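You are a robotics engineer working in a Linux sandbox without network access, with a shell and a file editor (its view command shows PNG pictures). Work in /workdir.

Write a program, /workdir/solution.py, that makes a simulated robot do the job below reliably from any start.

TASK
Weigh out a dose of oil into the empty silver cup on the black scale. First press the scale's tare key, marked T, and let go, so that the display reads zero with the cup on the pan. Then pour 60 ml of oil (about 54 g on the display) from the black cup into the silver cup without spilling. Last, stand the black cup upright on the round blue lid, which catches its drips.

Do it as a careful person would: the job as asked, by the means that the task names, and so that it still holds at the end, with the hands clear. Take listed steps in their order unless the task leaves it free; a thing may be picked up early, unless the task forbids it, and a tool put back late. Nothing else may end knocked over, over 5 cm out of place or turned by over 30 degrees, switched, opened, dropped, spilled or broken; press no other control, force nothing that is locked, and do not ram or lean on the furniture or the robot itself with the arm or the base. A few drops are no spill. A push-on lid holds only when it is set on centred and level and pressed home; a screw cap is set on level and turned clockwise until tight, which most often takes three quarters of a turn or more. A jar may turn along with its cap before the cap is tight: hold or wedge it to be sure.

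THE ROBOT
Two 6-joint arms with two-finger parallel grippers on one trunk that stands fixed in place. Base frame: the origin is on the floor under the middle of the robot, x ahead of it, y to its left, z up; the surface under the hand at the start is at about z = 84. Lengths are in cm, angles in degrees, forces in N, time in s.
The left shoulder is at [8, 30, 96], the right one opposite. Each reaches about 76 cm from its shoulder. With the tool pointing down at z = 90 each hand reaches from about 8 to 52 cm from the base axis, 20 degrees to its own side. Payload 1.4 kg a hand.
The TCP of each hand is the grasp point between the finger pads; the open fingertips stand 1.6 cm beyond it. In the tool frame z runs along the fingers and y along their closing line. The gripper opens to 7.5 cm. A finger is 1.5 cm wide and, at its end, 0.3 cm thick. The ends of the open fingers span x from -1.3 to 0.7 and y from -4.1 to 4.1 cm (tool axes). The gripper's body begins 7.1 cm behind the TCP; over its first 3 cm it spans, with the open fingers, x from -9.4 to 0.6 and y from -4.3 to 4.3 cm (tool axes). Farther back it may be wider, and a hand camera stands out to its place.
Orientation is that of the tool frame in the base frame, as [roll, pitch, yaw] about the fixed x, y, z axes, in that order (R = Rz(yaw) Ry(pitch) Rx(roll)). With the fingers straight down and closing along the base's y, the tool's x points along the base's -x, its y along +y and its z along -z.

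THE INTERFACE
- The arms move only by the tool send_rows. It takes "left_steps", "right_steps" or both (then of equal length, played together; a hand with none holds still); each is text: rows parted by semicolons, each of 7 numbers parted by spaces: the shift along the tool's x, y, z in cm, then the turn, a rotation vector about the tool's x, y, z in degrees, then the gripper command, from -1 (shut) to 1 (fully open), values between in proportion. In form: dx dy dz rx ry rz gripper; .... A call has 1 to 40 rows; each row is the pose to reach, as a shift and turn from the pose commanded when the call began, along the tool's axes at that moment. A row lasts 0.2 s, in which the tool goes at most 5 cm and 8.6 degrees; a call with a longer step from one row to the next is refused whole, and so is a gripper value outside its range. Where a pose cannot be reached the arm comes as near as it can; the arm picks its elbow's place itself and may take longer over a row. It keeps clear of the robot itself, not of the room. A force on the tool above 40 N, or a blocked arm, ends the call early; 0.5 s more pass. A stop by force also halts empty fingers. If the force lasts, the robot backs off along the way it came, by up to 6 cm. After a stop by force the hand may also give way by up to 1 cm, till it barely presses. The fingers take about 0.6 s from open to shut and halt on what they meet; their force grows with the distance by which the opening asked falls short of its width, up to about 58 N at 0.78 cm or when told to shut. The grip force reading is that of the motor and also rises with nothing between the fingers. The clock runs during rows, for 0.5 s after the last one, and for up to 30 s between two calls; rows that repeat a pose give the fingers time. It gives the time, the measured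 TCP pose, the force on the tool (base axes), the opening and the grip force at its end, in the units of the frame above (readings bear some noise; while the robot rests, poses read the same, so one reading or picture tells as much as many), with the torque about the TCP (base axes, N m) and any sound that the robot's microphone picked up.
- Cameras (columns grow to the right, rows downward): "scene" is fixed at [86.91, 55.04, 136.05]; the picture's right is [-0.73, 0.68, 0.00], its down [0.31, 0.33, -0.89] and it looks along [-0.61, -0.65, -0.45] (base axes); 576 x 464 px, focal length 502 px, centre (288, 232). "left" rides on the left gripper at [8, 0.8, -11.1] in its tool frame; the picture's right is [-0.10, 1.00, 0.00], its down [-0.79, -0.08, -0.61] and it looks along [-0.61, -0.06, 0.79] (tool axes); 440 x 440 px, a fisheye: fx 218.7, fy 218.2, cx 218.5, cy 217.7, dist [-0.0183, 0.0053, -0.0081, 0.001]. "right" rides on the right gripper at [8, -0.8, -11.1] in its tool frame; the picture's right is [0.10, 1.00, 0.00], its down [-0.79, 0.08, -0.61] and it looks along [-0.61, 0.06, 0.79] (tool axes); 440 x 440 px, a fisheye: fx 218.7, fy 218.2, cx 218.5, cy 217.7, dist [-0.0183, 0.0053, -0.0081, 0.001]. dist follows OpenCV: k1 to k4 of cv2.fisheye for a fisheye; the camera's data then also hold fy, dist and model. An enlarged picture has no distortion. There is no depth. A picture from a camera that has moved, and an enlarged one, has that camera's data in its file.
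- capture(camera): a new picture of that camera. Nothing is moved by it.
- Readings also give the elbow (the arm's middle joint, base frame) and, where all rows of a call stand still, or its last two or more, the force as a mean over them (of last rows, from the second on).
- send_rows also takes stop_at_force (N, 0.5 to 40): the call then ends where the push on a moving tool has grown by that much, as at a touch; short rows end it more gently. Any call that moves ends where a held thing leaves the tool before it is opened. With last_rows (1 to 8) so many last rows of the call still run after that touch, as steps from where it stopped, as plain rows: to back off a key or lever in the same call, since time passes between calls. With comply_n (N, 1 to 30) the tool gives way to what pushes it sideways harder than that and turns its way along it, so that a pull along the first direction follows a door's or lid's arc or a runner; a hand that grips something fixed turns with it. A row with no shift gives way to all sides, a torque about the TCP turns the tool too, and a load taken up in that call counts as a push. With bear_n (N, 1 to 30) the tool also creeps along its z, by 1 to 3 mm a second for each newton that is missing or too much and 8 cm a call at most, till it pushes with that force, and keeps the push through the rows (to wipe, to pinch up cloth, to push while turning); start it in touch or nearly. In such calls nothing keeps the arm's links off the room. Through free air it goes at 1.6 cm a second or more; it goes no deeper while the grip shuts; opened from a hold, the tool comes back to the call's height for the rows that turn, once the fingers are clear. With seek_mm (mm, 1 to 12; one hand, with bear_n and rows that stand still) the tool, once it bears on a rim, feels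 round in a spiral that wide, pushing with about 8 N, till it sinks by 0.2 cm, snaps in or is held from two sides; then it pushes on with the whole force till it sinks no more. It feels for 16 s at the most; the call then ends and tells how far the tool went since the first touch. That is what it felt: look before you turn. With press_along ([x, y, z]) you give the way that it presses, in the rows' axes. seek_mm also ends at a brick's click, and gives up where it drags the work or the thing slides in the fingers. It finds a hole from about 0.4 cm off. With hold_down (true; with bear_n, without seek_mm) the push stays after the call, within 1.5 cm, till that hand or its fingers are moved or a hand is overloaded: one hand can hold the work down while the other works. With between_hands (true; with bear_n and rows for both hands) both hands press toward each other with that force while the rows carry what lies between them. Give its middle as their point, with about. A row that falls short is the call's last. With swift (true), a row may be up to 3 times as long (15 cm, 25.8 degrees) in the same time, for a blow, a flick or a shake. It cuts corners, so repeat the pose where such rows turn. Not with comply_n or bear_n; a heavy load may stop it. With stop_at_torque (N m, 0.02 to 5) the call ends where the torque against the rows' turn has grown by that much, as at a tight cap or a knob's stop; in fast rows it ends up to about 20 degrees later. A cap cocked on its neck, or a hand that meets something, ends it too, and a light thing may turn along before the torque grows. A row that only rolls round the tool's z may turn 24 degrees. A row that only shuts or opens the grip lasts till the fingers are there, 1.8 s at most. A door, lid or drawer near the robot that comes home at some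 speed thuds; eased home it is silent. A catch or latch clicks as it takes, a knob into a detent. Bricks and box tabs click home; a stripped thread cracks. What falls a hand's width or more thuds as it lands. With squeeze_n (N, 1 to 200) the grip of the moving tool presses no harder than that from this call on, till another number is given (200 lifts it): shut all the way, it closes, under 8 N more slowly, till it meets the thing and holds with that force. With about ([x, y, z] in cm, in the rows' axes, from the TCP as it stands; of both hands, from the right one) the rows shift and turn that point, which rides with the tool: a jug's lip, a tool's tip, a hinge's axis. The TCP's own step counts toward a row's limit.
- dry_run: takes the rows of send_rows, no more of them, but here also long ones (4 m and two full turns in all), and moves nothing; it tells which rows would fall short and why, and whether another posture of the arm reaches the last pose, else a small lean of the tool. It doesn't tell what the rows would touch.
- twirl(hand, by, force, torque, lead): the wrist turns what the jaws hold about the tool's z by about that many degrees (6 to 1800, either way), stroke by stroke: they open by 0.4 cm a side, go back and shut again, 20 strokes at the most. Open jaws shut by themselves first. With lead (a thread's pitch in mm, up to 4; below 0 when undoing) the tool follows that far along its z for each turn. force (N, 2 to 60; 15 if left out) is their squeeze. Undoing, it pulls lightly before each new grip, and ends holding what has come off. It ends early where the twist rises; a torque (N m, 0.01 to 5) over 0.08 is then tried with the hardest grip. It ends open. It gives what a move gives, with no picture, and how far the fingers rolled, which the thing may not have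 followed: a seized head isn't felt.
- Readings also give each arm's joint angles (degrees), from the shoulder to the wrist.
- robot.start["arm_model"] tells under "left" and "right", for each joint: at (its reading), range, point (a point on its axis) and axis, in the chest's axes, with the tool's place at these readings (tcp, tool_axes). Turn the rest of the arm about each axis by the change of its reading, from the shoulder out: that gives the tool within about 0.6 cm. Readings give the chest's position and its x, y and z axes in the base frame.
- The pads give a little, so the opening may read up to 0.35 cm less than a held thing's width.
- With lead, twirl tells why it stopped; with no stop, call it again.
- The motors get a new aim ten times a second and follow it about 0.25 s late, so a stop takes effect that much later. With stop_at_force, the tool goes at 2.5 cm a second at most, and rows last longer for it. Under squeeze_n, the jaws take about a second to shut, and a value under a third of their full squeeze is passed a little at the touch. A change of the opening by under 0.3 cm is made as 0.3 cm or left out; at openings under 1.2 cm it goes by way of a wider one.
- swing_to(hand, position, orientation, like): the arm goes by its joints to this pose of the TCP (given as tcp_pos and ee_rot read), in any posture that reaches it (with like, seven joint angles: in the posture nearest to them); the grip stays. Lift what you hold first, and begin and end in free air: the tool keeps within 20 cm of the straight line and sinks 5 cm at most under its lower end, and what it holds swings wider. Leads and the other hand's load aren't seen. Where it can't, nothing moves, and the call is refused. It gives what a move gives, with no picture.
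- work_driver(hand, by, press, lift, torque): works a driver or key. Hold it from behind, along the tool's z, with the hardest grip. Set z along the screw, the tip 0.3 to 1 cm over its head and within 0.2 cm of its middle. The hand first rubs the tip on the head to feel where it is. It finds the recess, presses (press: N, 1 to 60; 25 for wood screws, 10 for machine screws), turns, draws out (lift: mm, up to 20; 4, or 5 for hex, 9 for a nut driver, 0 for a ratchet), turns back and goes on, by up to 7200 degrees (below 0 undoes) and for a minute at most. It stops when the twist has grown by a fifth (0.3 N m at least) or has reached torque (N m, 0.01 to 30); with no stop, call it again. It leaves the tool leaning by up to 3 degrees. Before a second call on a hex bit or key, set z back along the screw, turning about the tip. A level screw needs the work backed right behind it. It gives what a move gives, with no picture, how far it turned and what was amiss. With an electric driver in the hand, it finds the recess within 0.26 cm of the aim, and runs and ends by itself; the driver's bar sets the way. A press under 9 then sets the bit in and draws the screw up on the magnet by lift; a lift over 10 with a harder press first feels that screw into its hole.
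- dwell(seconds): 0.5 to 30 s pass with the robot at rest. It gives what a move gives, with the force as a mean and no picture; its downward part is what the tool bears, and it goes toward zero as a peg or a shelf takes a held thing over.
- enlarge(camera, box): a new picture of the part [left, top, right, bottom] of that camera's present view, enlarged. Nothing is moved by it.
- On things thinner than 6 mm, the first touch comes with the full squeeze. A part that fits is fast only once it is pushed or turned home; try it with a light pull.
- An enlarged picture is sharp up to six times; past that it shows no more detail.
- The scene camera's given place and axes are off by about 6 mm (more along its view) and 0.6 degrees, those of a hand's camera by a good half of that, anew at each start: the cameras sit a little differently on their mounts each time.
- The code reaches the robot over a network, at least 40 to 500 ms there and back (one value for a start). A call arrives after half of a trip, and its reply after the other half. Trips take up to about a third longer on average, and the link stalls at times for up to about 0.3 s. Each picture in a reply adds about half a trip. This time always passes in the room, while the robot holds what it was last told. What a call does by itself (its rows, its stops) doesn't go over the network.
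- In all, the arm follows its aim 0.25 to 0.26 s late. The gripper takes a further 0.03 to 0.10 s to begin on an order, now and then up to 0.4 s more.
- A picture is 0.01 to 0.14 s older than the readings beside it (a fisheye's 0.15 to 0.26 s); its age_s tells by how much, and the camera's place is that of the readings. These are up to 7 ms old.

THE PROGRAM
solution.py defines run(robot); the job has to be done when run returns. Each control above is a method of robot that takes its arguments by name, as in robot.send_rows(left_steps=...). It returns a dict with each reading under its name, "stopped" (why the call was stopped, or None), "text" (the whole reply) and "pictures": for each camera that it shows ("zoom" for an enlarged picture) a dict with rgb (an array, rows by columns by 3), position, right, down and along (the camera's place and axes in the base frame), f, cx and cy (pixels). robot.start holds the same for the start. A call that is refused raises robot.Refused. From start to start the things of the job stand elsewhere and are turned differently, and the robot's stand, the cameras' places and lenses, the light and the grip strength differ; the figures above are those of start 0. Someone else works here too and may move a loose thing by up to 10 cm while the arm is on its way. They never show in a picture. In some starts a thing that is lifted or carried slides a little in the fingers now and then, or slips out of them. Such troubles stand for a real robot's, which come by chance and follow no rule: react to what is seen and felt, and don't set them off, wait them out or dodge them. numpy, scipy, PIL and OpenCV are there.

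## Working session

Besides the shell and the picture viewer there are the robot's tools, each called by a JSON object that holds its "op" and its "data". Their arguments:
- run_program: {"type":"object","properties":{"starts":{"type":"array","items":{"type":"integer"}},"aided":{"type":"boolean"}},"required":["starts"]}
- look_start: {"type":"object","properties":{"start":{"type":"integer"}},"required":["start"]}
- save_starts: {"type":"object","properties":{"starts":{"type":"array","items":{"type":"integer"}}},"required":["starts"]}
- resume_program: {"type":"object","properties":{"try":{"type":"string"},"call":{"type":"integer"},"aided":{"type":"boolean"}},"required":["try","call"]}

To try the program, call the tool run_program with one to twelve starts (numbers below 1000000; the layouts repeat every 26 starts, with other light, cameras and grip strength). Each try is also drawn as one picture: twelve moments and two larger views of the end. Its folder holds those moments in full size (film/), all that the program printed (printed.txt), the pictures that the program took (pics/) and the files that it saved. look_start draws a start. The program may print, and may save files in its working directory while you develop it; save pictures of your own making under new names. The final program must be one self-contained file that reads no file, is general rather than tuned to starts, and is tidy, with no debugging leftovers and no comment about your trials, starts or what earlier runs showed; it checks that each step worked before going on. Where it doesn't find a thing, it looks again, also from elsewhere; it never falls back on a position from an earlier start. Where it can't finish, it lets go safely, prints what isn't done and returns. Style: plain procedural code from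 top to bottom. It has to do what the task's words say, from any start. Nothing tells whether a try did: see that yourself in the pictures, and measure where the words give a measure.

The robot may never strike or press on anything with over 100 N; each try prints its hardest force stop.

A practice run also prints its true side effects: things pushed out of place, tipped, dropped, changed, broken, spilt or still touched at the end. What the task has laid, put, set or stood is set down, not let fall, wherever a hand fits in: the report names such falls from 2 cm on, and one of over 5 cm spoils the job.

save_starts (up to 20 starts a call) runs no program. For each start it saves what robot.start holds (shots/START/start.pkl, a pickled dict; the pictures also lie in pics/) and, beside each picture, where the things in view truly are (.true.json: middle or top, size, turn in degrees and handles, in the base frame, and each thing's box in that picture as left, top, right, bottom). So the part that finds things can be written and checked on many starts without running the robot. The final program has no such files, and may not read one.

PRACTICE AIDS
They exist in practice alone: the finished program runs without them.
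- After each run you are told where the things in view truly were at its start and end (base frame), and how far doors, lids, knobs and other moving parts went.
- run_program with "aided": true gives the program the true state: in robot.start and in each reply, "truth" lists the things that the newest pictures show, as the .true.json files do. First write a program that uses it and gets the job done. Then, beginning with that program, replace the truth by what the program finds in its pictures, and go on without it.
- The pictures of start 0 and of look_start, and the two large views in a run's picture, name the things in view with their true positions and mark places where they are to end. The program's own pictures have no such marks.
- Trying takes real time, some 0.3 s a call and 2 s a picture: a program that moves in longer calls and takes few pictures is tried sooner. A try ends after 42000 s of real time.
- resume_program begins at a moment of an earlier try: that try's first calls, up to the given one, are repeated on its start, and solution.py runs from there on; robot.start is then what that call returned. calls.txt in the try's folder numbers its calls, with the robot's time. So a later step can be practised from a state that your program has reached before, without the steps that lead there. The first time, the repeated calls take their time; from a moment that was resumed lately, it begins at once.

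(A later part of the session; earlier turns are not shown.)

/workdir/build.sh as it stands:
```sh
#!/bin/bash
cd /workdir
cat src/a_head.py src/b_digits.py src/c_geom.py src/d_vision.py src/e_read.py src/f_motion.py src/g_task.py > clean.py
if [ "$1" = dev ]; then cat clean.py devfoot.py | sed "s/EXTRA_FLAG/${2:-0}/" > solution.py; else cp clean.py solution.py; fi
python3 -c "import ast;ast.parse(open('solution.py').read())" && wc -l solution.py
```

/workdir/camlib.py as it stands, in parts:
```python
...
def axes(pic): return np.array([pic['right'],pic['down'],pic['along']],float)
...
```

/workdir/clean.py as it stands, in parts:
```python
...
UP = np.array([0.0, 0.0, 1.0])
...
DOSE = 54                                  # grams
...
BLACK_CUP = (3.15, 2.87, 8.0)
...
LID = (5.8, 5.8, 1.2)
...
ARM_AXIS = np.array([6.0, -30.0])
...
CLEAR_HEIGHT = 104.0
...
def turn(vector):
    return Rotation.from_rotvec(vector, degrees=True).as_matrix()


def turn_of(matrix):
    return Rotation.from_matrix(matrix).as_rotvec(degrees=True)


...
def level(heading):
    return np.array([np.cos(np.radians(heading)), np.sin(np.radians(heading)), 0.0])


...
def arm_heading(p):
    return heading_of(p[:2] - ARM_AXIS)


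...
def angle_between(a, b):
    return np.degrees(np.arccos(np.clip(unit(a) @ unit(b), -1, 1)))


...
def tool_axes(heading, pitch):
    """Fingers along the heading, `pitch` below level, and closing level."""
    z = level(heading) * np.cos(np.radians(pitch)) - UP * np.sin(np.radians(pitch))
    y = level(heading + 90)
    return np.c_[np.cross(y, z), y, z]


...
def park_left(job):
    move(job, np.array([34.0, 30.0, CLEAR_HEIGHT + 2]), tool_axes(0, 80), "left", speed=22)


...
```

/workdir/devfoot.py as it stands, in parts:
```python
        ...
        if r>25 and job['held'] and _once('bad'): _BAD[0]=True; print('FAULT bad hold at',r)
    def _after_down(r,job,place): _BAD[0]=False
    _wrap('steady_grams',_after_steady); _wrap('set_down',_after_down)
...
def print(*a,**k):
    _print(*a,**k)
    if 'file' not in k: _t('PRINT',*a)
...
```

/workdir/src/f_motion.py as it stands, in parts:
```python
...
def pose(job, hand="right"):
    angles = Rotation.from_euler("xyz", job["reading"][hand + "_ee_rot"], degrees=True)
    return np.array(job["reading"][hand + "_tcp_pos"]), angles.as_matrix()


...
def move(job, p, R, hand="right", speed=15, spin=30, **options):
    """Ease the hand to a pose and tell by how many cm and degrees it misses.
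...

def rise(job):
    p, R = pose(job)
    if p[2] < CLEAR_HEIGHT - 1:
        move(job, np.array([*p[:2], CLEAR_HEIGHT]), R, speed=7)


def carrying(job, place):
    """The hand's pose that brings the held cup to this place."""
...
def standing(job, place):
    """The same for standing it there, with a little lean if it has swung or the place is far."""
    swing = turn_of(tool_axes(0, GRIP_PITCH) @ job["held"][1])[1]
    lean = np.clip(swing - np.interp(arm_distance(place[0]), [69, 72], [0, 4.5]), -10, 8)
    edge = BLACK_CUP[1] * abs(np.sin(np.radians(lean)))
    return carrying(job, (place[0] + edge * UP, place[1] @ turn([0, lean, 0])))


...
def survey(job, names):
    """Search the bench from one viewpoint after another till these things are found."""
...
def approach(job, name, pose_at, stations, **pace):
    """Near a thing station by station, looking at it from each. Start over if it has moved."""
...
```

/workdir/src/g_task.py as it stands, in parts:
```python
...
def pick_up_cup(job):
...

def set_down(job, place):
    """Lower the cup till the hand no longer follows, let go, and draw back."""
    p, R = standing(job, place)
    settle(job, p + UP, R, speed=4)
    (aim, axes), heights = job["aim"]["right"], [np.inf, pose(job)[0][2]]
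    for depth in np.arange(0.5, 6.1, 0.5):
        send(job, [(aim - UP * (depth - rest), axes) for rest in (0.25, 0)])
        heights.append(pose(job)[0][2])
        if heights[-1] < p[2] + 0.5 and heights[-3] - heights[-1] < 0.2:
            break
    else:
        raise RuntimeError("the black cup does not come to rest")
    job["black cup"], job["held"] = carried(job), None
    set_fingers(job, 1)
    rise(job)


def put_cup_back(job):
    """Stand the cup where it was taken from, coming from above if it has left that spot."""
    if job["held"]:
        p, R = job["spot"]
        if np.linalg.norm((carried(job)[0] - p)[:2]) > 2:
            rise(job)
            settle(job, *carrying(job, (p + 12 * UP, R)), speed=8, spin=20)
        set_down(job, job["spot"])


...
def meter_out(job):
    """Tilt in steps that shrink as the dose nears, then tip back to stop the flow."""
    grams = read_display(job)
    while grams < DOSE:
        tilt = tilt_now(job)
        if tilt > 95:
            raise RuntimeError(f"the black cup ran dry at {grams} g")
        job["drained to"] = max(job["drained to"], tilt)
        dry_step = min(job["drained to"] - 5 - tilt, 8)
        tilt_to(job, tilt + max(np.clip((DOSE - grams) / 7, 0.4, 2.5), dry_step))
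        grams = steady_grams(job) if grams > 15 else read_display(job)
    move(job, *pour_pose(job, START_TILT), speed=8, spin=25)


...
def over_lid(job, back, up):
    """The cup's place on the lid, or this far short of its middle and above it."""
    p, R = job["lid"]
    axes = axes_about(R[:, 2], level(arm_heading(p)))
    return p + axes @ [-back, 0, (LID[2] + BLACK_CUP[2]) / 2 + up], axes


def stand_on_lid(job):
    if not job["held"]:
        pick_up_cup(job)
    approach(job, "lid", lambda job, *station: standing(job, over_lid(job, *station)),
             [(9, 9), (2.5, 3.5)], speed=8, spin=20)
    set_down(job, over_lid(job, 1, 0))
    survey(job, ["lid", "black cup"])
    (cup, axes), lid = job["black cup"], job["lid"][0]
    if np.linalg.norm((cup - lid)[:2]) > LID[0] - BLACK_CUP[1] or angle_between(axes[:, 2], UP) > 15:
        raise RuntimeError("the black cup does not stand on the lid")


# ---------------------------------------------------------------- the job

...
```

```bash
cd /workdir; python3 rep.py -f 015; for d in 015_start23 015_start47; do echo $d; grep -B7 -A1 "PRINT.*slipped out\|PRINT.*slid too" runs/$d/trace.txt | grep -v "move l\|  pic " | cut -c1-135; done | head -70
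```

```text
015_start16 cup 0.27 mouth 0.83 lid 0.82 follow 0.54 track 0.32 ocr 0.94/0.14 holds 2 stops 1 wide 1 lip 0.2..0.5 side -0.4..-0.1 clear 1.3
    ["2.2   TEXT ['right hand out of reach, approached as far as the arm can: row 13 (row 13: joint 4 at its end (1 ", "5.4   TEXT ['right hand out of reach, approached as far as the arm can: row 2 (row 2: joint 4 at its end (1 is", '14.6   find display None', "35.6   TEXT ['right hand out of reach, approached as far as the arm can: row 11 (row 11: joint 4 at its end (1"]
     |49.5 4 |52 11 |54.5 19 |57 26,31,33,34,34 |5 33,33 |25.5 33 |33 33,33 |40.5 33,33 |48.5 33,33 |51.5 33,33 |54.5 33,33 |56.5 33,33 |59.5 33,36,37,38,39,40,40 |61.5 41,42,43,43 |63 45,47,48,49,50,51,51 |63.5 52,52 |64 53,53,53,54,55,55 |26.5 55,55
015_start23 cup 0.16 mouth 0.26 lid 0.82 follow 0.53 track 0.28 ocr 0.93/0.13 holds 14 stops 3 wide 3 lip 0.2..0.6 side 0.3..0.7 clear 1.1
    ["2.2   TEXT ['right hand out of reach, approached as far as the arm can: row 13 (row 13: joint 4 at its end (1 ", "5.4   TEXT ['right hand out of reach, approached as far as the arm can: row 1 (row 1: joint 4 at its end (1 is", '14.2   find display None', "35.8   TEXT ['right hand out of reach, approached as far as the arm can: row 12 (row 12: joint 4 at its end (1", '84.6   find display None']
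     |50 2 |52.5 8 |54.5 14 |57 21 |59.5 29,33,34,35,36,34,34 |4.5 34,34 |25 34 |32.5 34,34 |41 34,34 |49 34,34 |54.5 34,34 |57 34,35,35 |59.5 35,38,39,40,40 |61.5 41,42,44,44 |63 46,48,49,50,50 |63.5 51,51 |64 52,52 |64.5 52,53,53 |65 54,55,56,56 |26.5 57,57
015_start47 cup 0.15 mouth 0.95 lid 0.54 follow 0.51 track 0.32 ocr 0.94/0.14 holds 5 stops 2 wide 1 lip -0.0..0.3 side -0.7..-0.5 clear 2.0
    ["2.2   TEXT ['right hand out of reach, approached as far as the arm can: row 13 (row 13: joint 4 at its end (1 ", "5.5   TEXT ['right hand out of reach, approached as far as the arm can: row 1 (row 1: joint 4 at its end (1 is", '69.7   STOP stopped in row 6 (right hand): the held thing left the tool; the commanded pose is now the measure']
     |47 2 |49.5 9 |52 15 |54.5 23 |57 31,36,38,39,39 |5 38,38 |25 38 |32.5 38,38 |40.5 38,38 |48 38,38 |52 38 |52.5 38 |54.5 38,38 |56.5 38,38 |59 39,42,43,44,44 |60.5 45,48,49,49 |61 49,50,51,51 |61.5 51,52,52 |62 53,53 |62.5 54,54 |26.5 55,55
015_start7 cup 0.32 mouth 0.99 lid 0.82 follow 0.55 track 0.33 ocr 0.93/0.13 holds 4 stops 1 wide 1 lip -0.3..0.0 side -0.2..-0.0 clear 2.3
    ["2.2   TEXT ['right hand out of reach, approached as far as the arm can: row 13 (row 13: joint 4 at its end (1 ", "5.3   TEXT ['right hand out of reach, approached as far as the arm can: row 2 (row 2: joint 4 at its end (1 is", '15.3   find display None']
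     |49.5 7 |52 14 |54.5 21 |57 29,34,35,36,37,37 |0.5 36,36 |25.5 36 |33 36,36 |41 36,36 |48.5 36,36 |52.5 36,36 |54.5 36,36 |57 36,37,38,38 |59.5 39,42,43,44,45,46,46 |60.5 47,49,49 |61 50,51,51 |61.5 52,53,53 |62 54,54 |26 55,55
015_start23
 111.5   find mouth r 9 seen 1.00 61.5 -7.7 88.7 | d 3.6 0.4 -1.3 | lean -1.7 5.5 -0.0
 118.8 move r 56.3 0.5 99.9 | err 0.08 -0.17 0.69 | 0.7 -0.6 1.1 | sag -0.5 -0.3 -0.2 | F 0 1 0 | w 6.05 settle<approach<approach
 120.1 move r 56.3 0.5 99.9 | err -0.03 0.01 0.27 | 0.2 -0.1 -0.0 | sag -0.5 -0.3 0.1 | F -2 -4 -2 | w 6.05 settle<approach<approach
 121.1 move r 56.3 0.5 99.9 | err 0.02 -0.05 0.01 | -0.1 0.1 -0.2 | sag -0.5 -0.3 0.1 | F -3 -3 -3 | w 6.05 settle<approach<approach
 121.1   follow 0.7 seen 0.77 d 0.08 0.06 -0.02 | -0.1 -4.4 0.2
 121.1   HOLD 0.22 0.02 1.59 | 0.1 -14.2 0.9
 121.1 PRINT pour: the black cup has slid too far in the fingers
--
 230.8   GRAMS 36 pic 68 0.96 0.75 0.96 0.81 tilt 59.7
 232.6   GRAMS 34 pic 69 0.96 0.75 0.96 0.56 tilt 59.7
 234.3   GRAMS 34 pic 70 0.96 0.75 0.96 0.56 tilt 59.7
 234.3 PRINT FAULT bad hold at 34
 234.3   follow 0.7 seen 0.61 d -0.12 0.12 0.09 | -0.3 -0.6 -0.2
 240.1 move r 56.8 -0.4 101.9 | err 0.10 0.14 -0.91 | 0.5 1.7 0.2 | sag -0.4 -0.2 -0.8 | F 2 1 -1 | w 6.12 pour
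 240.1 PRINT pour: the black cup has slid too far in the fingers
--
 285.6   HOLD -0.07 0.02 1.89 | -0.0 1.1 0.5
 287.8 move r 47.5 8.6 91.6 | err -0.55 -0.55 -2.72 | -2.3 2.5 -0.0 | sag -0.6 -0.4 -1.6 | F 1 -1 -4 | w 6.15 settle<pick_up_cup<pour
 289.6 move r 47.5 8.6 91.6 | err -0.15 -0.21 -0.26 | -0.7 0.9 -0.0 | sag -0.7 -0.6 -1.9 | F -0 -1 -4 | w 6.15 settle<pick_up_cup<pour
 290.6 move r 47.5 8.6 91.6 | err 0.04 0.05 0.10 | 0.1 0.1 -0.0 | sag -0.7 -0.6 -1.8 | F 0 0 -3 | w 6.15 settle<pick_up_cup<pour
 290.6   follow 0.7 seen 0.73 d -0.03 0.01 0.00 | 0.2 0.3 -0.3
 290.6   STOP stopped in row 8 (right hand): the held thing left the tool; the commanded pose is now the measured one
 293.3 PRINT pour: the black cup slipped out of the fingers
--
 314.0   HOLD -0.08 0.07 1.76 | -0.0 1.1 0.3
 316.2 move r 49.3 9.9 91.5 | err -0.53 -0.53 -2.79 | -2.1 2.3 0.0 | sag -0.4 -0.4 -2.0 | F 0 0 -4 | w 6.12 settle<pick_up_cup<pour
 318.0 move r 49.3 9.9 91.5 | err -0.27 -0.23 -0.72 | -1.3 1.4 0.0 | sag -0.7 -0.6 -2.7 | F 2 2 -4 | w 6.12 settle<pick_up_cup<pour
 319.2 move r 49.3 9.9 91.5 | err 0.09 0.04 0.03 | -0.1 0.0 0.0 | sag -0.6 -0.6 -2.7 | F 4 4 -4 | w 6.12 settle<pick_up_cup<pour
 319.2   follow 0.7 seen 0.74 d 0.02 0.02 0.05 | 0.1 0.2 -0.2
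 319.2   STOP stopped in row 6 (right hand): the held thing left the tool; the commanded pose is now the measured one
 322.1 PRINT pour: the black cup slipped out of the fingers
015_start47
  64.9 move r 45.1 9.7 92.2 | err 0.06 0.05 0.01 | 0.1 0.0 0.1 | sag 0.1 -0.3 0.3 | F -2 -2 1 | w 7.49 settle<pick_up_cup<pour
  67.4 send 45.11 9.79 92.11 | sag 0.1 -0.3 0.3 | 0.3 -0.1 -0.3 | F -2 -4 0 | w 6.14 ([84.0, 92.0], 0) set_fingers<pick_up_cup<pour
  67.4   HOLD -0.12 0.07 1.92 | -0.0 -0.1 -0.3
  67.4   follow 0.7 seen 0.79 d -0.06 -0.21 -0.10 | 0.4 -0.7 -0.1
  69.7 move r 45.1 9.8 95.1 | err -0.40 -0.44 -2.77 | -2.5 2.6 0.1 | sag -0.3 -0.7 -2.5 | F 1 0 -5 | w 6.14 settle<pick_up_cup<pour
  69.7   STOP stopped in row 6 (right hand): the held thing left the tool; the commanded pose is now the measured one
  72.3 PRINT pour: the black cup slipped out of the fingers
--
 160.0   GRAMS 38 pic 57 0.96 0.75 0.95 0.80 tilt 56.9
 162.0   GRAMS 39 pic 58 0.96 0.75 0.95 0.77 tilt 56.9
 164.0   GRAMS 39 pic 59 0.96 0.75 0.95 0.77 tilt 56.9
 164.0 PRINT FAULT bad hold at 39
 164.0   follow 0.7 seen 0.64 d 0.00 0.02 0.07 | -0.2 -0.1 -0.1
 169.9 move r 55.5 -0.2 104.6 | err 0.32 0.05 -1.19 | 0.5 1.8 0.3 | sag -0.1 -0.1 -1.8 | F 5 4 0 | w 6.06 pour
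 169.9 PRINT pour: the black cup has slid too far in the fingers
```

```bash
cd /workdir; cat > t13.py <<'E'
import pickle,glob,re,sys
exec(open('clean.py').read())
for d in sorted(glob.glob('runs/01[2-9]*')):
    T=open(d+'/trace.txt').read().split('\n'); L=pickle.load(open(d+'/log.pkl','rb'))
    if 'stand_on_lid' not in L[-1]['who'] and 'on_lid' not in L[-1]['who']: continue
    g=lambda k:[(float(m.group(1)),np.array(m.group(2).split(),float)) for l in T for m in [re.search(r'find %s.*seen (\S+) (.*) \| d'%k,l)] if m][-1]
    t={x['name']:np.array(x['centre']) for x in L[-1]['truth']}
    c,l=g('cup'),g('lid'); u=level(arm_heading(l[1])); v=np.cross(UP,u); a=c[1]-l[1]; b=t['drip cup']-t['grease tub lid']
    print(d[5:],'seen',c[0],l[0],'measured %.1f %.1f dz %.1f'%(a@u,a@v,a[2]),' true %.1f %.1f'%(b@u,b@v))
E
python3 t13.py
```

```text
012_start1 seen 0.89 0.82 measured 0.7 -0.1 dz 4.2  true -0.1 -0.2
012_start2 seen 1.0 0.83 measured 0.6 0.1 dz 4.3  true 0.0 0.0
012_start3 seen 1.0 0.84 measured 0.1 0.1 dz 4.6  true 0.1 0.0
012_start4 seen 0.91 0.82 measured 0.4 -0.1 dz 4.3  true 0.2 -0.1
012_start40 seen 1.0 0.83 measured 0.2 -0.1 dz 3.9  true -1.1 -0.1
012_start5 seen 0.82 0.82 measured -0.3 -0.2 dz 4.8  true 0.1 -0.1
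013_start10 seen 1.0 0.83 measured -0.3 -0.1 dz 5.2  true 0.4 -0.1
013_start11 seen 1.0 0.82 measured -0.2 0.2 dz 4.6  true -0.1 0.3
013_start12 seen 0.79 0.86 measured -0.1 0.1 dz 4.8  true 0.2 0.1
013_start14 seen 1.0 0.84 measured 1.8 -0.4 dz 3.5  true 0.1 -0.3
013_start15 seen 1.0 0.85 measured 2.1 -0.4 dz 3.9  true 1.0 -0.2
013_start6 seen 0.96 0.8 measured -1.3 -0.1 dz 5.6  true -0.1 -0.2
013_start8 seen 1.0 0.84 measured 0.7 -0.0 dz 4.3  true 0.2 0.1
013_start9 seen 1.0 0.83 measured 0.1 0.4 dz 4.7  true 0.3 0.4
014_start17 seen 0.69 0.83 measured 1.4 0.4 dz 4.2  true 0.9 0.4
014_start18 seen 0.79 0.85 measured 0.2 -0.1 dz 4.8  true 0.5 -0.3
014_start23 seen 1.0 0.71 measured -1.9 -0.9 dz 4.9  true -0.7 -0.4
015_start16 seen 0.74 0.82 measured 0.8 0.1 dz 4.1  true 0.0 0.2
015_start23 seen 0.89 0.82 measured -1.2 -0.2 dz 4.7  true -1.3 -0.1
015_start47 seen 1.0 0.77 measured 0.8 1.8 dz 4.2  true 0.0 0.2
015_start7 seen 0.66 0.82 measured 0.2 0.5 dz 4.6  true 0.3 0.2
```

```bash
cd /workdir; python3 - <<'E'
def sub(f,a,b):
    s=open(f).read(); assert s.count(a)==1,(f,a,s.count(a)); open(f,'w').write(s.replace(a,b))
f='src/g_task.py'
s=open(f).read(); i=s.index('def stand_on_lid(job):'); j=s.index('# ---------------------------------------------------------------- the job')
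s=s[:i]+'''def seen_on_lid(job):
    survey(job, ["lid", "black cup"])
    (cup, axes), lid = job["black cup"], job["lid"][0]
    return np.linalg.norm((cup - lid)[:2]) < 0.65 * LID[0] and angle_between(axes[:, 2], UP) < 15


def stand_on_lid(job):
    if not job["held"]:
        if seen_on_lid(job):
            return
        pick_up_cup(job)
    approach(job, "lid", over_lid, [(9, 9), (2.5, 3.5)], speed=8, spin=20)
    set_down(job, *over_lid(job, 1, 0))
    if not seen_on_lid(job):
        raise RuntimeError("the black cup does not stand on the lid")


'''+s[j:]
open(f,'w').write(s)
sub(f,'''    """The cup's place on the lid, or this far short of its middle and above it."""
''','''    """The hand's pose with the cup this far short of the lid's middle and above its top."""
''')
sub(f,'''    return p + axes @ [-back, 0, (LID[2] + BLACK_CUP[2]) / 2 + up], axes
''','''    return standing(job, (p + axes @ [-back, 0, (LID[2] + BLACK_CUP[2]) / 2 + up], axes))
''')
sub(f,'''def set_down(job, place):
    """Lower the cup till the hand no longer follows, let go, and draw back."""
    p, R = standing(job, place)
''','''def set_down(job, p, R):
    """Lower the cup at this pose till the hand no longer follows, let go, and rise."""
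''')
sub(f,'''set_down(job, job["spot"])''','''set_down(job, *standing(job, job["spot"]))''')
sub(f,'''    while grams < DOSE:
''','''    while grams < DOSE - 1:
''')
sub(f,'''    """Tilt in steps that shrink as the dose nears, then tip back to stop the flow."""''','''    """Tilt in steps that shrink as the dose nears. The last gram runs while tipping back."""''')
f='src/f_motion.py'
sub(f,'''def rise(job):
    p, R = pose(job)
    if p[2] < CLEAR_HEIGHT - 1:
        move(job, np.array([*p[:2], CLEAR_HEIGHT]), R, speed=7)
''','''def rise(job):
    """Lift the right hand straight up, its fingers no steeper than the wrist allows there."""
    p, R = pose(job)
    if p[2] < CLEAR_HEIGHT - 1:
        too_steep = max(angle_between(R[:, 2], UP) - 90 - 66, 0)
        move(job, np.array([*p[:2], CLEAR_HEIGHT]), R @ turn([0, -too_steep, 0]), speed=8)
''')
E
sed -i 's/def _after_down(r,job,place)/def _after_down(r,job,*a)/' devfoot.py
./build.sh dev 0
```

```text
904 solution.py
```

{"op": "run_program", "data": {"starts": [19,22,24,25,39,73], "aided": true}}

```text
start 19: the program ran to its end; ended at 180 s after 176 calls; force stops 0; side effects: none; picture: runs/016_start19/film.png
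truly, at the start (base frame, cm): kitchen scale tare button middle [44.4, -12.5, 85.9], slid to -0.0 (shut 0.0, open 0.2); drip cup middle [39.3, 8.1, 88.0], turned 64.0 degrees; oil cup middle [54.8, -7.0, 89.3], turned 0.0 degrees; grease tub lid middle [60.0, 14.0, 84.6], turned 0.0 degrees; drill chart middle [44.0, 25.0, 84.0], its own corners [[37.2, 14.1, 84.0], [51.9, 14.9, 84.0], [50.8, 35.9, 84.0], [36.1, 35.1, 84.0]], 100% lying open; route card pasted on hardboard middle [60.0, -31.0, 84.2], turned -86.0 degrees; inspection bench middle drawer middle [50.0, 35.0, 68.2], slid to 0.0 (shut 0.0, open 38.0); route card pasted on hardboard middle [60.0, -47.0, 84.2], turned -86.0 degrees; counting scale middle [53.0, -7.0, 84.9], turned -90.0 degrees; clutch tester lever middle [66.0, 23.6, 95.4], turned to -0.0 degrees (shut 0.0, open 70.0); test report middle [44.5, -58.0, 84.0], its own corners [[36.7, -68.2, 84.0], [51.5, -68.8, 84.0], [52.3, -47.8, 84.0], [37.5, -47.2, 84.0]], 100% lying open; inspection bench right drawer middle [50.0, -12.0, 68.2], slid to 0.0 (shut 0.0, open 38.0); rubber stamp middle [75.0, -31.0, 87.9], turned -90.0 degrees; ink pad middle [77.0, -45.0, 84.7], turned -90.0 degrees; flange nut middle [78.2, -13.0, 85.2], turned -79.0 degrees; flange nut middle [78.2, -7.0, 85.2], turned -87.0 degrees
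truly, at the end (base frame, cm): kitchen scale tare button middle [44.4, -12.5, 85.9], slid to -0.0 (shut 0.0, open 0.2); drip cup middle [60.3, 14.5, 89.2], turned 52.0 degrees; oil cup middle [54.8, -7.0, 89.3], turned 0.0 degrees; grease tub lid middle [60.0, 14.0, 84.6], turned 0.0 degrees; drill chart middle [44.0, 25.0, 84.0], its own corners [[37.2, 14.1, 84.0], [51.9, 14.9, 84.0], [50.8, 35.9, 84.0], [36.1, 35.1, 84.0]], 100% lying open; counting scale middle [53.0, -7.0, 84.9], turned -90.0 degrees; clutch tester lever middle [66.0, 23.6, 95.4], turned to -0.0 degrees (shut 0.0, open 70.0); route card pasted on hardboard middle [60.0, -31.0, 84.2], turned -86.0 degrees; flange nut middle [78.2, -1.0, 85.2], turned -70.0 degrees; flange nut middle [78.2, -7.0, 85.2], turned -87.0 degrees; flange nut middle [78.2, -13.0, 85.2], turned -79.0 degrees
truly, parts that move: kitchen scale tare button slides from 0 (shut) to 2 (open) mm: -0 at the start, -0 to 0.2 on the way, -0 at the end; inspection bench middle drawer slides from 0 (shut) to 380 (open) mm: 0 at the start, 0 to 0 on the way, 0 at the end; clutch tester lever turns from 0 (shut) to 70 (open) degrees: -0 at the start, -0 to -0 on the way, -0 at the end; inspection bench right drawer slides from 0 (shut) to 380 (open) mm: 0 at the start, 0 to 0 on the way, 0 at the end
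Done: the display read 55 g.

start 22: the program ran to its end; ended at 191 s after 190 calls; force stops 0; side effects: none; picture: runs/016_start22/film.png
truly, at the start (base frame, cm): kitchen scale tare button middle [44.4, -17.5, 85.9], slid to -0.0 (shut 0.0, open 0.2); drip cup middle [46.6, 2.1, 88.0], turned 180.0 degrees; oil cup middle [54.8, -12.0, 89.3], turned 0.0 degrees; grease tub lid middle [60.0, 9.0, 84.6], turned 0.0 degrees; drill chart middle [44.0, 20.0, 84.0], its own corners [[37.2, 9.1, 84.0], [51.9, 9.9, 84.0], [50.8, 30.9, 84.0], [36.1, 30.1, 84.0]], 100% lying open; route card pasted on hardboard middle [60.0, -36.0, 84.2], turned -86.0 degrees; counting scale middle [53.0, -12.0, 84.9], turned -90.0 degrees; inspection bench middle drawer middle [50.0, 30.0, 68.2], slid to 0.0 (shut 0.0, open 38.0); inspection bench right drawer middle [50.0, -17.0, 68.2], slid to 0.0 (shut 0.0, open 38.0); clutch tester lever middle [66.0, 18.6, 95.4], turned to -0.0 degrees (shut 0.0, open 70.0); route card pasted on hardboard middle [60.0, -52.0, 84.2], turned -86.0 degrees; test report middle [44.5, -63.0, 84.0], its own corners [[36.7, -73.2, 84.0], [51.5, -73.8, 84.0], [52.3, -52.8, 84.0], [37.5, -52.2, 84.0]], 100% lying open; rubber stamp middle [75.0, -36.0, 87.9], turned -90.0 degrees; flange nut middle [78.2, -18.0, 85.2], turned -79.0 degrees; ink pad middle [77.0, -50.0, 84.7], turned -90.0 degrees; flange nut middle [78.2, -12.0, 85.2], turned -87.0 degrees
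truly, at the end (base frame, cm): kitchen scale tare button middle [44.4, -17.5, 85.9], slid to -0.0 (shut 0.0, open 0.2); drip cup middle [60.1, 9.7, 89.2], turned 177.0 degrees; oil cup middle [54.8, -12.0, 89.3], turned 0.0 degrees; grease tub lid middle [60.0, 9.0, 84.6], turned 0.0 degrees; drill chart middle [44.0, 20.0, 84.0], its own corners [[37.2, 9.1, 84.0], [51.9, 9.9, 84.0], [50.8, 30.9, 84.0], [36.1, 30.1, 84.0]], 100% lying open; counting scale middle [53.0, -12.0, 84.9], turned -90.0 degrees; clutch tester lever middle [66.0, 18.6, 95.4], turned to -0.0 degrees (shut 0.0, open 70.0); inspection bench middle drawer middle [50.0, 30.0, 68.2], slid to 0.0 (shut 0.0, open 38.0); route card pasted on hardboard middle [60.0, -36.0, 84.2], turned -86.0 degrees
truly, parts that move: kitchen scale tare button slides from 0 (shut) to 2 (open) mm: -0 at the start, -0 to 0.9 on the way, -0 at the end; inspection bench middle drawer slides from 0 (shut) to 380 (open) mm: 0 at the start, 0 to 0 on the way, 0 at the end; inspection bench right drawer slides from 0 (shut) to 380 (open) mm: 0 at the start, 0 to 0 on the way, 0 at the end; clutch tester lever turns from 0 (shut) to 70 (open) degrees: -0 at the start, -0 to -0 on the way, -0 at the end
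Done: the display read 53 g.

start 24: the program ran to its end; ended at 191 s after 170 calls; force stops 0; side effects: none; picture: runs/016_start24/film.png
truly, at the start (base frame, cm): kitchen scale tare button middle [44.4, -22.5, 85.9], slid to -0.0 (shut 0.0, open 0.2); drip cup middle [45.4, -1.3, 88.0], turned 126.0 degrees; oil cup middle [54.8, -17.0, 89.3], turned 0.0 degrees; grease tub lid middle [60.0, 4.0, 84.6], turned 0.0 degrees; drill chart middle [44.0, 15.0, 84.0], its own corners [[37.2, 4.1, 84.0], [51.9, 4.9, 84.0], [50.8, 25.9, 84.0], [36.1, 25.1, 84.0]], 100% lying open; counting scale middle [53.0, -17.0, 84.9], turned -90.0 degrees; inspection bench middle drawer middle [50.0, 25.0, 68.2], slid to 0.0 (shut 0.0, open 38.0); route card pasted on hardboard middle [60.0, -41.0, 84.2], turned -86.0 degrees; inspection bench right drawer middle [50.0, -22.0, 68.2], slid to 0.0 (shut 0.0, open 38.0); clutch tester lever middle [66.0, 13.6, 95.4], turned to -0.0 degrees (shut 0.0, open 70.0); route card pasted on hardboard middle [60.0, -57.0, 84.2], turned -86.0 degrees; rubber stamp middle [75.0, -41.0, 87.9], turned -90.0 degrees; test report middle [44.5, -68.0, 84.0], its own corners [[36.7, -78.2, 84.0], [51.5, -78.8, 84.0], [52.3, -57.8, 84.0], [37.5, -57.2, 84.0]], 100% lying open; flange nut middle [78.2, -23.0, 85.2], turned -79.0 degrees; flange nut middle [78.2, -17.0, 85.2], turned -87.0 degrees; nut tray middle [81.0, -17.0, 86.0], turned -90.0 degrees
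truly, at the end (base frame, cm): kitchen scale tare button middle [44.4, -22.5, 85.9], slid to -0.0 (shut 0.0, open 0.2); drip cup middle [60.7, 4.2, 89.2], turned 131.0 degrees; oil cup middle [54.8, -17.0, 89.3], turned 0.0 degrees; grease tub lid middle [60.0, 4.0, 84.6], turned 0.0 degrees; drill chart middle [44.0, 15.0, 84.0], its own corners [[37.2, 4.1, 84.0], [51.9, 4.9, 84.0], [50.8, 25.9, 84.0], [36.1, 25.1, 84.0]], 100% lying open; counting scale middle [53.0, -17.0, 84.9], turned -90.0 degrees; clutch tester lever middle [66.0, 13.6, 95.4], turned to -0.0 degrees (shut 0.0, open 70.0); inspection bench middle drawer middle [50.0, 25.0, 68.2], slid to 0.0 (shut 0.0, open 38.0)
truly, parts that move: kitchen scale tare button slides from 0 (shut) to 2 (open) mm: -0 at the start, -0 to -0 on the way, -0 at the end; inspection bench middle drawer slides from 0 (shut) to 380 (open) mm: 0 at the start, 0 to 0 on the way, 0 at the end; inspection bench right drawer slides from 0 (shut) to 380 (open) mm: 0 at the start, 0 to 0 on the way, 0 at the end; clutch tester lever turns from 0 (shut) to 70 (open) degrees: -0 at the start, -0 to -0 on the way, -0 at the end; second short gas spring rod slides from 0 (shut) to 18 (open) mm: -0 at the start, -0 to -0 on the way, -0 at the end
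Done: the display read 54 g.

start 25: the program ran to its end; ended at 171 s after 167 calls; force stops 0; side effects: none; picture: runs/016_start25/film.png
truly, at the start (base frame, cm): kitchen scale tare button middle [49.4, -17.5, 85.9], slid to -0.0 (shut 0.0, open 0.2); drip cup middle [44.7, 4.0, 88.0], turned 8.0 degrees; oil cup middle [59.8, -12.0, 89.3], turned 0.0 degrees; grease tub lid middle [65.0, 9.0, 84.6], turned 0.0 degrees; drill chart middle [49.0, 20.0, 84.0], its own corners [[42.2, 9.1, 84.0], [56.9, 9.9, 84.0], [55.8, 30.9, 84.0], [41.1, 30.1, 84.0]], 100% lying open; inspection bench middle drawer middle [55.0, 30.0, 68.2], slid to 0.0 (shut 0.0, open 38.0); counting scale middle [58.0, -12.0, 84.9], turned -90.0 degrees; route card pasted on hardboard middle [65.0, -36.0, 84.2], turned -86.0 degrees; inspection bench right drawer middle [55.0, -17.0, 68.2], slid to 0.0 (shut 0.0, open 38.0); route card pasted on hardboard middle [65.0, -52.0, 84.2], turned -86.0 degrees; clutch tester lever middle [71.0, 18.6, 95.4], turned to -0.0 degrees (shut 0.0, open 70.0); test report middle [49.5, -63.0, 84.0], its own corners [[41.7, -73.2, 84.0], [56.5, -73.8, 84.0], [57.3, -52.8, 84.0], [42.5, -52.2, 84.0]], 100% lying open; rubber stamp middle [80.0, -36.0, 87.9], turned -90.0 degrees; flange nut middle [83.2, -18.0, 85.2], turned -79.0 degrees
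truly, at the end (base frame, cm): kitchen scale tare button middle [49.4, -17.5, 85.9], slid to -0.0 (shut 0.0, open 0.2); drip cup middle [65.8, 9.5, 89.2], turned 3.0 degrees; oil cup middle [59.8, -12.0, 89.3], turned 0.0 degrees; grease tub lid middle [65.0, 9.0, 84.6], turned 0.0 degrees; drill chart middle [49.0, 20.0, 84.0], its own corners [[42.2, 9.1, 84.0], [56.9, 9.9, 84.0], [55.8, 30.9, 84.0], [41.1, 30.1, 84.0]], 100% lying open; counting scale middle [58.0, -12.0, 84.9], turned -90.0 degrees; clutch tester lever middle [71.0, 18.6, 95.4], turned to -0.0 degrees (shut 0.0, open 70.0); inspection bench middle drawer middle [55.0, 30.0, 68.2], slid to 0.0 (shut 0.0, open 38.0); route card pasted on hardboard middle [65.0, -36.0, 84.2], turned -86.0 degrees; inspection bench right drawer middle [55.0, -17.0, 68.2], slid to 0.0 (shut 0.0, open 38.0)
truly, parts that move: kitchen scale tare button slides from 0 (shut) to 2 (open) mm: -0 at the start, -0 to 0.7 on the way, -0 at the end; inspection bench middle drawer slides from 0 (shut) to 380 (open) mm: 0 at the start, 0 to 0 on the way, 0 at the end; inspection bench right drawer slides from 0 (shut) to 380 (open) mm: 0 at the start, 0 to 0 on the way, 0 at the end; clutch tester lever turns from 0 (shut) to 70 (open) degrees: -0 at the start, -0 to -0 on the way, -0 at the end
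Done: the display read 54 g.

start 39: the program ran to its end; ended at 198 s after 151 calls; force stops 0; side effects: none; picture: runs/016_start39/film.png
truly, at the start (base frame, cm): kitchen scale tare button middle [39.4, -22.5, 85.9], slid to -0.0 (shut 0.0, open 0.2); drip cup middle [31.0, -6.0, 88.0], turned 179.0 degrees; oil cup middle [49.8, -17.0, 89.3], turned 0.0 degrees; grease tub lid middle [55.0, 4.0, 84.6], turned 0.0 degrees; counting scale middle [48.0, -17.0, 84.9], turned -90.0 degrees; drill chart middle [39.0, 15.0, 84.0], its own corners [[32.2, 4.1, 84.0], [46.9, 4.9, 84.0], [45.8, 25.9, 84.0], [31.1, 25.1, 84.0]], 100% lying open; route card pasted on hardboard middle [55.0, -41.0, 84.2], turned -86.0 degrees; inspection bench right drawer middle [45.0, -22.0, 68.2], slid to 0.0 (shut 0.0, open 38.0); clutch tester lever middle [61.0, 13.6, 95.4], turned to -0.0 degrees (shut 0.0, open 70.0); route card pasted on hardboard middle [55.0, -57.0, 84.2], turned -86.0 degrees; rubber stamp middle [70.0, -41.0, 87.9], turned -90.0 degrees; nut tray middle [76.0, -17.0, 86.0], turned -90.0 degrees; test report middle [39.5, -68.0, 84.0], its own corners [[31.7, -78.2, 84.0], [46.5, -78.8, 84.0], [47.3, -57.8, 84.0], [32.5, -57.2, 84.0]], 100% lying open; flange nut middle [78.8, -23.0, 85.2], turned -78.0 degrees; ink pad middle [72.0, -55.0, 84.7], turned -90.0 degrees; flange nut middle [78.8, -17.0, 85.2], turned -92.0 degrees
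truly, at the end (base frame, cm): kitchen scale tare button middle [39.4, -22.5, 85.9], slid to -0.0 (shut 0.0, open 0.2); drip cup middle [31.0, -6.0, 88.0], turned 179.0 degrees; oil cup middle [49.8, -17.0, 89.3], turned 0.0 degrees; grease tub lid middle [55.0, 4.0, 84.6], turned 0.0 degrees; drill chart middle [39.0, 15.0, 84.0], its own corners [[32.2, 4.1, 84.0], [46.9, 4.9, 84.0], [45.8, 25.9, 84.0], [31.1, 25.1, 84.0]], 100% lying open; counting scale middle [48.0, -17.0, 84.9], turned -90.0 degrees; clutch tester lever middle [61.0, 13.6, 95.4], turned to -0.0 degrees (shut 0.0, open 70.0); inspection bench middle drawer middle [45.0, 25.0, 68.2], slid to 0.0 (shut 0.0, open 38.0); inspection bench right drawer middle [45.0, -22.0, 68.2], slid to 0.0 (shut 0.0, open 38.0)
truly, parts that move: kitchen scale tare button slides from 0 (shut) to 2 (open) mm: -0 at the start, -0 to 0.6 on the way, -0 at the end; inspection bench right drawer slides from 0 (shut) to 380 (open) mm: 0 at the start, 0 to 0 on the way, 0 at the end; clutch tester lever turns from 0 (shut) to 70 (open) degrees: -0 at the start, -0 to -0 on the way, -0 at the end; inspection bench middle drawer slides from 0 (shut) to 380 (open) mm: 0 at the start, 0 to 0 on the way, 0 at the end; second short gas spring rod slides from 0 (shut) to 18 (open) mm: -0 at the start, -0 to -0 on the way, -0 at the end
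pour: the right hand does not get to where it is sent
pour: the right hand does not get to where it is sent
pour: the right hand does not get to where it is sent
pour: the right hand does not get to where it is sent
pour: the right hand does not get to where it is sent
pour: the right hand does not get to where it is sent
pour: the right hand does not get to where it is sent
pour: the right hand does not get to where it is sent
pour: the right hand does not get to where it is sent
pour: the right hand does not get to where it is sent
Not done: pouring 54 g of oil, standing the black cup on the lid

start 73: the program ran to its end; ended at 207 s after 175 calls; force stops 0; side effects: none; picture: runs/016_start73/film.png
truly, at the start (base frame, cm): kitchen scale tare button middle [49.4, -12.5, 85.9], slid to -0.0 (shut 0.0, open 0.2); drip cup middle [45.1, 8.6, 88.0], turned -168.0 degrees; oil cup middle [59.8, -7.0, 89.3], turned 0.0 degrees; grease tub lid middle [65.0, 14.0, 84.6], turned 0.0 degrees; drill chart middle [49.0, 25.0, 84.0], its own corners [[42.2, 14.1, 84.0], [56.9, 14.9, 84.0], [55.8, 35.9, 84.0], [41.1, 35.1, 84.0]], 100% lying open; route card pasted on hardboard middle [65.0, -31.0, 84.2], turned -86.0 degrees; inspection bench middle drawer middle [55.0, 35.0, 68.2], slid to 0.0 (shut 0.0, open 38.0); test report middle [49.5, -58.0, 84.0], its own corners [[41.7, -68.2, 84.0], [56.5, -68.8, 84.0], [57.3, -47.8, 84.0], [42.5, -47.2, 84.0]], 100% lying open; counting scale middle [58.0, -7.0, 84.9], turned -90.0 degrees; route card pasted on hardboard middle [65.0, -47.0, 84.2], turned -86.0 degrees; inspection bench right drawer middle [55.0, -12.0, 68.2], slid to 0.0 (shut 0.0, open 38.0); clutch tester lever middle [71.0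, 23.6, 95.4], turned to -0.0 degrees (shut 0.0, open 70.0); rubber stamp middle [80.0, -31.0, 87.9], turned -90.0 degrees; ink pad middle [82.0, -45.0, 84.7], turned -90.0 degrees
truly, at the end (base frame, cm): kitchen scale tare button middle [49.4, -12.5, 85.9], slid to -0.0 (shut 0.0, open 0.2); drip cup middle [65.6, 14.3, 89.2], turned -170.0 degrees; oil cup middle [59.8, -7.0, 89.3], turned 0.0 degrees; grease tub lid middle [65.0, 14.0, 84.6], turned 0.0 degrees; drill chart middle [49.0, 25.0, 84.0], its own corners [[42.2, 14.1, 84.0], [56.9, 14.9, 84.0], [55.8, 35.9, 84.0], [41.1, 35.1, 84.0]], 100% lying open; counting scale middle [58.0, -7.0, 84.9], turned -90.0 degrees; clutch tester lever middle [71.0, 23.6, 95.4], turned to -0.0 degrees (shut 0.0, open 70.0); inspection bench middle drawer middle [55.0, 35.0, 68.2], slid to 0.0 (shut 0.0, open 38.0); route card pasted on hardboard middle [65.0, -31.0, 84.2], turned -86.0 degrees; inspection bench right drawer middle [55.0, -12.0, 68.2], slid to 0.0 (shut 0.0, open 38.0)
truly, parts that move: kitchen scale tare button slides from 0 (shut) to 2 (open) mm: -0 at the start, -0 to 0.8 on the way, -0 at the end; inspection bench middle drawer slides from 0 (shut) to 380 (open) mm: 0 at the start, 0 to 0 on the way, 0 at the end; inspection bench right drawer slides from 0 (shut) to 380 (open) mm: 0 at the start, 0 to 0 on the way, 0 at the end; clutch tester lever turns from 0 (shut) to 70 (open) degrees: -0 at the start, -0 to -0 on the way, -0 at the end
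Done: the display read 54 g.
```

```bash
cd /workdir; python3 rep.py 016 | cut -c1-260; awk '$1>20 && $1<62' runs/016_start39/trace.txt | grep -v "move l\|  pic " | cut -c1-230 | head -32
```

```text
016_start19 cup 0.42 mouth 0.91 lid 0.77 follow 0.56 track 0.30 ocr 0.94/0.13 holds 2 stops 1 wide 0 lip 0.0..0.3 side -1.2..-0.8 clear 2.3
016_start22 cup 0.77 mouth 1.00 lid 0.82 follow 0.54 track 0.34 ocr 0.94/0.13 holds 3 stops 1 wide 0 lip 0.2..0.5 side -0.6..-0.3 clear 1.3
016_start24 cup 0.84 mouth 1.00 lid 0.85 follow 0.52 track 0.36 ocr 0.95/0.13 holds 4 stops 1 wide 0 lip -0.1..0.1 side 0.0..0.2 clear 2.0
016_start25 cup 0.86 mouth 0.94 lid 0.66 follow 0.53 track 0.38 ocr 0.93/0.15 holds 2 stops 1 wide 0 lip 0.2..0.4 side -0.3..-0.0 clear 1.5
016_start39 cup 0.94 mouth 1.00 lid 1.00 follow - track - ocr 0.96/0.20 holds 0 stops 1 wide 0
    ['40.5   TEXT ["right hand out of reach, approached as far as the arm can: row 1 (row 1: the arm would meet the ', '41.9   TEXT ["right hand out of reach, approached as far as the arm can: row 2 (row 2: the arm would meet the ', '43.0   TEXT ["right hand o
016_start73 cup 0.57 mouth 0.96 lid 0.72 follow 0.57 track 0.38 ocr 0.94/0.16 holds 2 stops 1 wide 0 lip -0.0..0.3 side -1.1..-0.7 clear 1.9
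  21.8 move r 38.9 -22.3 82.7 | err 0.11 -0.14 4.51 | -0.1 0.5 -0.1 | sag 0.0 0.0 0.0 | F 1 1 1 | w 0.0 tare
  23.3 move r 39.5 -22.3 92.7 | err -0.00 -0.03 -0.67 | -0.1 0.5 -0.1 | sag -0.0 -0.0 -0.7 | F -0 -0 -1 | w 0.0 tare
  25.0   find display 39.3 -16.8 84.0 | 0.0 5.4 -2.0
  25.0   GRAMS 0 pic 5 0.96 0.76 
  27.7   GRAMS 0 pic 6 0.96 0.76 
  32.6 move r 39.5 -22.4 104.0 | err 0.12 -0.04 0.02 | 0.0 0.2 -0.1 | sag 0.1 -0.1 -0.6 | F 0 0 -3 | w 0.0 rise
  35.5 move r 23.1 -13.9 100.5 | err -0.17 0.08 0.57 | -0.1 -0.5 0.4 | sag -0.0 0.0 -0.0 | F 1 0 2 | w 7.5 pick_up_cup<pour
  35.5   find cup r 4 seen 1.00 30.8 -8.0 84.6 | d 1.5 -0.7 -2.1 | lean -0.5 2.3 0.1
  37.1 move r 23.7 -14.6 98.0 | err -0.08 0.12 0.00 | -0.1 0.2 0.1 | sag -0.1 0.1 -0.0 | F 1 1 2 | w 7.5 settle<approach<pick_up_cup
  37.1   find cup r 4 seen 1.00 31.3 -7.6 84.6 | d 0.5 0.4 -0.1 | lean -0.4 3.1 -0.0
  39.4 move r 25.5 -13.0 89.9 | err 0.16 0.25 0.19 | 0.8 -0.5 -0.1 | sag 0.1 0.4 0.1 | F 0 3 2 | w 7.5 settle<approach<pick_up_cup
  40.5 move r 25.5 -13.0 89.9 | err 0.05 -0.09 -0.05 | 0.1 -0.1 -0.1 | sag 0.1 0.3 0.1 | F -0 1 0 | w 7.5 settle<approach<pick_up_cup
  40.5   find cup r 4 seen 1.00 32.1 -6.6 84.7 | d 0.8 1.0 0.1 | lean -0.7 4.6 -0.3
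  40.5   TEXT ["right hand out of reach, approached as far as the arm can: row 1 (row 1: the arm would meet the robot's body; short by 1.4 cm and 0.0 degrees)"]
  41.9 move r 29.1 -9.4 87.0 | err -3.63 -3.71 2.90 | 0.4 -1.5 -0.1 | sag 0.0 0.0 0.0 | F -0 2 1 | w 7.5 settle<approach<pick_up_cup
  41.9   TEXT ["right hand out of reach, approached as far as the arm can: row 2 (row 2: the arm would meet the robot's body; short by 0.7 cm and 0.0 degrees)"]
  43.0 move r 29.1 -9.4 87.0 | err -3.65 -3.73 2.71 | 0.2 -1.2 -0.1 | sag 0.0 0.0 0.0 | F -2 1 2 | w 7.5 settle<approach<pick_up_cup
  43.0   TEXT ["right hand out of reach, approached as far as the arm can: row 2 (row 2: the arm would meet the robot's body; short by 0.7 cm and 0.0 degrees)"]
  44.1 move r 29.1 -9.4 87.0 | err -3.65 -3.73 2.71 | 0.2 -1.2 -0.1 | sag 0.0 0.0 0.0 | F -2 1 2 | w 7.5 settle<approach<pick_up_cup
  44.1 PRINT pour: the right hand does not get to where it is sent
  49.0 move r 25.5 -13.1 104.0 | err 0.07 0.03 -0.43 | -0.2 -0.1 0.2 | sag 0.1 0.0 -0.4 | F 1 -2 -4 | w 7.5 rise
  50.9 move r 25.6 -13.3 98.3 | err -0.05 -0.15 0.06 | -0.4 -0.0 -0.4 | sag 0.0 -0.1 -0.4 | F -0 1 -1 | w 7.5 pick_up_cup<pour
  50.9   find cup r 4 seen 1.00 31.0 -7.5 84.9 | d -1.1 -0.9 0.2 | lean -0.3 3.3 0.2
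  52.4 move r 24.2 -14.2 98.4 | err 0.27 0.19 0.55 | 0.7 -0.3 0.3 | sag 0.3 0.1 0.2 | F 1 0 2 | w 7.5 settle<approach<pick_up_cup
  53.5 move r 24.2 -14.2 98.4 | err -0.11 -0.05 -0.17 | -0.3 0.2 -0.2 | sag 0.2 0.0 -0.0 | F 0 1 -0 | w 7.5 settle<approach<pick_up_cup
  53.5   find cup r 4 seen 1.00 31.1 -7.5 84.6 | d 0.1 -0.0 -0.3 | lean -0.4 3.0 -0.0
  55.8 move r 25.3 -13.0 90.0 | err 0.10 0.05 0.24 | 0.3 -0.0 0.0 | sag 0.3 0.1 0.2 | F 2 0 1 | w 7.5 settle<approach<pick_up_cup
  56.9 move r 25.3 -13.0 90.0 | err -0.00 -0.01 0.04 | 0.3 -0.0 0.1 | sag 0.3 0.1 0.3 | F 2 0 0 | w 7.5 settle<approach<pick_up_cup
  56.9   find cup r 4 seen 1.00 32.0 -6.5 84.7 | d 1.0 1.0 0.1 | lean -0.7 4.6 -0.4
  56.9   TEXT ["right hand out of reach, approached as far as the arm can: row 1 (row 1: the arm would meet the robot's body; short by 0.8 cm and 0.0 degrees)"]
  58.2 move r 29.1 -9.3 87.0 | err -3.85 -3.64 2.79 | 0.2 -1.1 -0.0 | sag 0.0 0.0 0.0 | F 1 -1 2 | w 7.5 settle<approach<pick_up_cup
  58.2   TEXT ["right hand out of reach, approached as far as the arm can: row 2 (row 2: the arm would meet the robot's body; short by 0.7 cm and 0.0 degrees)"]
```

```bash
cd /workdir; cat > ex6.py <<'E'

def run(robot):
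    job = {"robot": robot, "reading": robot.start, "grip": {"left": 1, "right": 1}, "held": None}
    job["aim"] = {hand: pose(job, hand) for hand in ("left", "right")}
    park_left(job); rise(job)
    move(job, np.array([30., -7, 102]), tool_axes(45, 42))
    def dry(aims):
        p0, R0 = job["aim"]["right"]
        rows = [np.r_[(p - p0) @ R0, turn_of(R0.T @ R), 1] for p, R in aims]
        return robot.dry_run(right_steps=";".join(" ".join(f"{v:.3f}" for v in row) for row in rows))
    first = True; out=open('map.txt','w')
    for z in (86, 89):
      for pitch in (24, 28, 33):
        for off in (-16, 0, 16, 28):
            s = ''
            for d in (22, 24, 26, 28, 30, 32, 34):
                p = np.r_[ARM_AXIS, z] + (34 * level(44)) - (34 - d) * level(44 + off); R = tool_axes(44 + off, pitch)
                r = dry([(p + 6 * UP + 4*level(44+off), R), (p, R)])
                t = r['text']
                if first: print({k: v for k, v in r.items() if k != 'pictures'}); first = False
                s += 'B' if 'body' in t else 'J' if 'joint' in t else 'x' if 'short' in t and 'row' in t else '.'
            print(z, pitch, off, s, file=out, flush=True)
    print(t)
E
cat clean.py ex6.py > solution.py
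```

```text
(no output)
```

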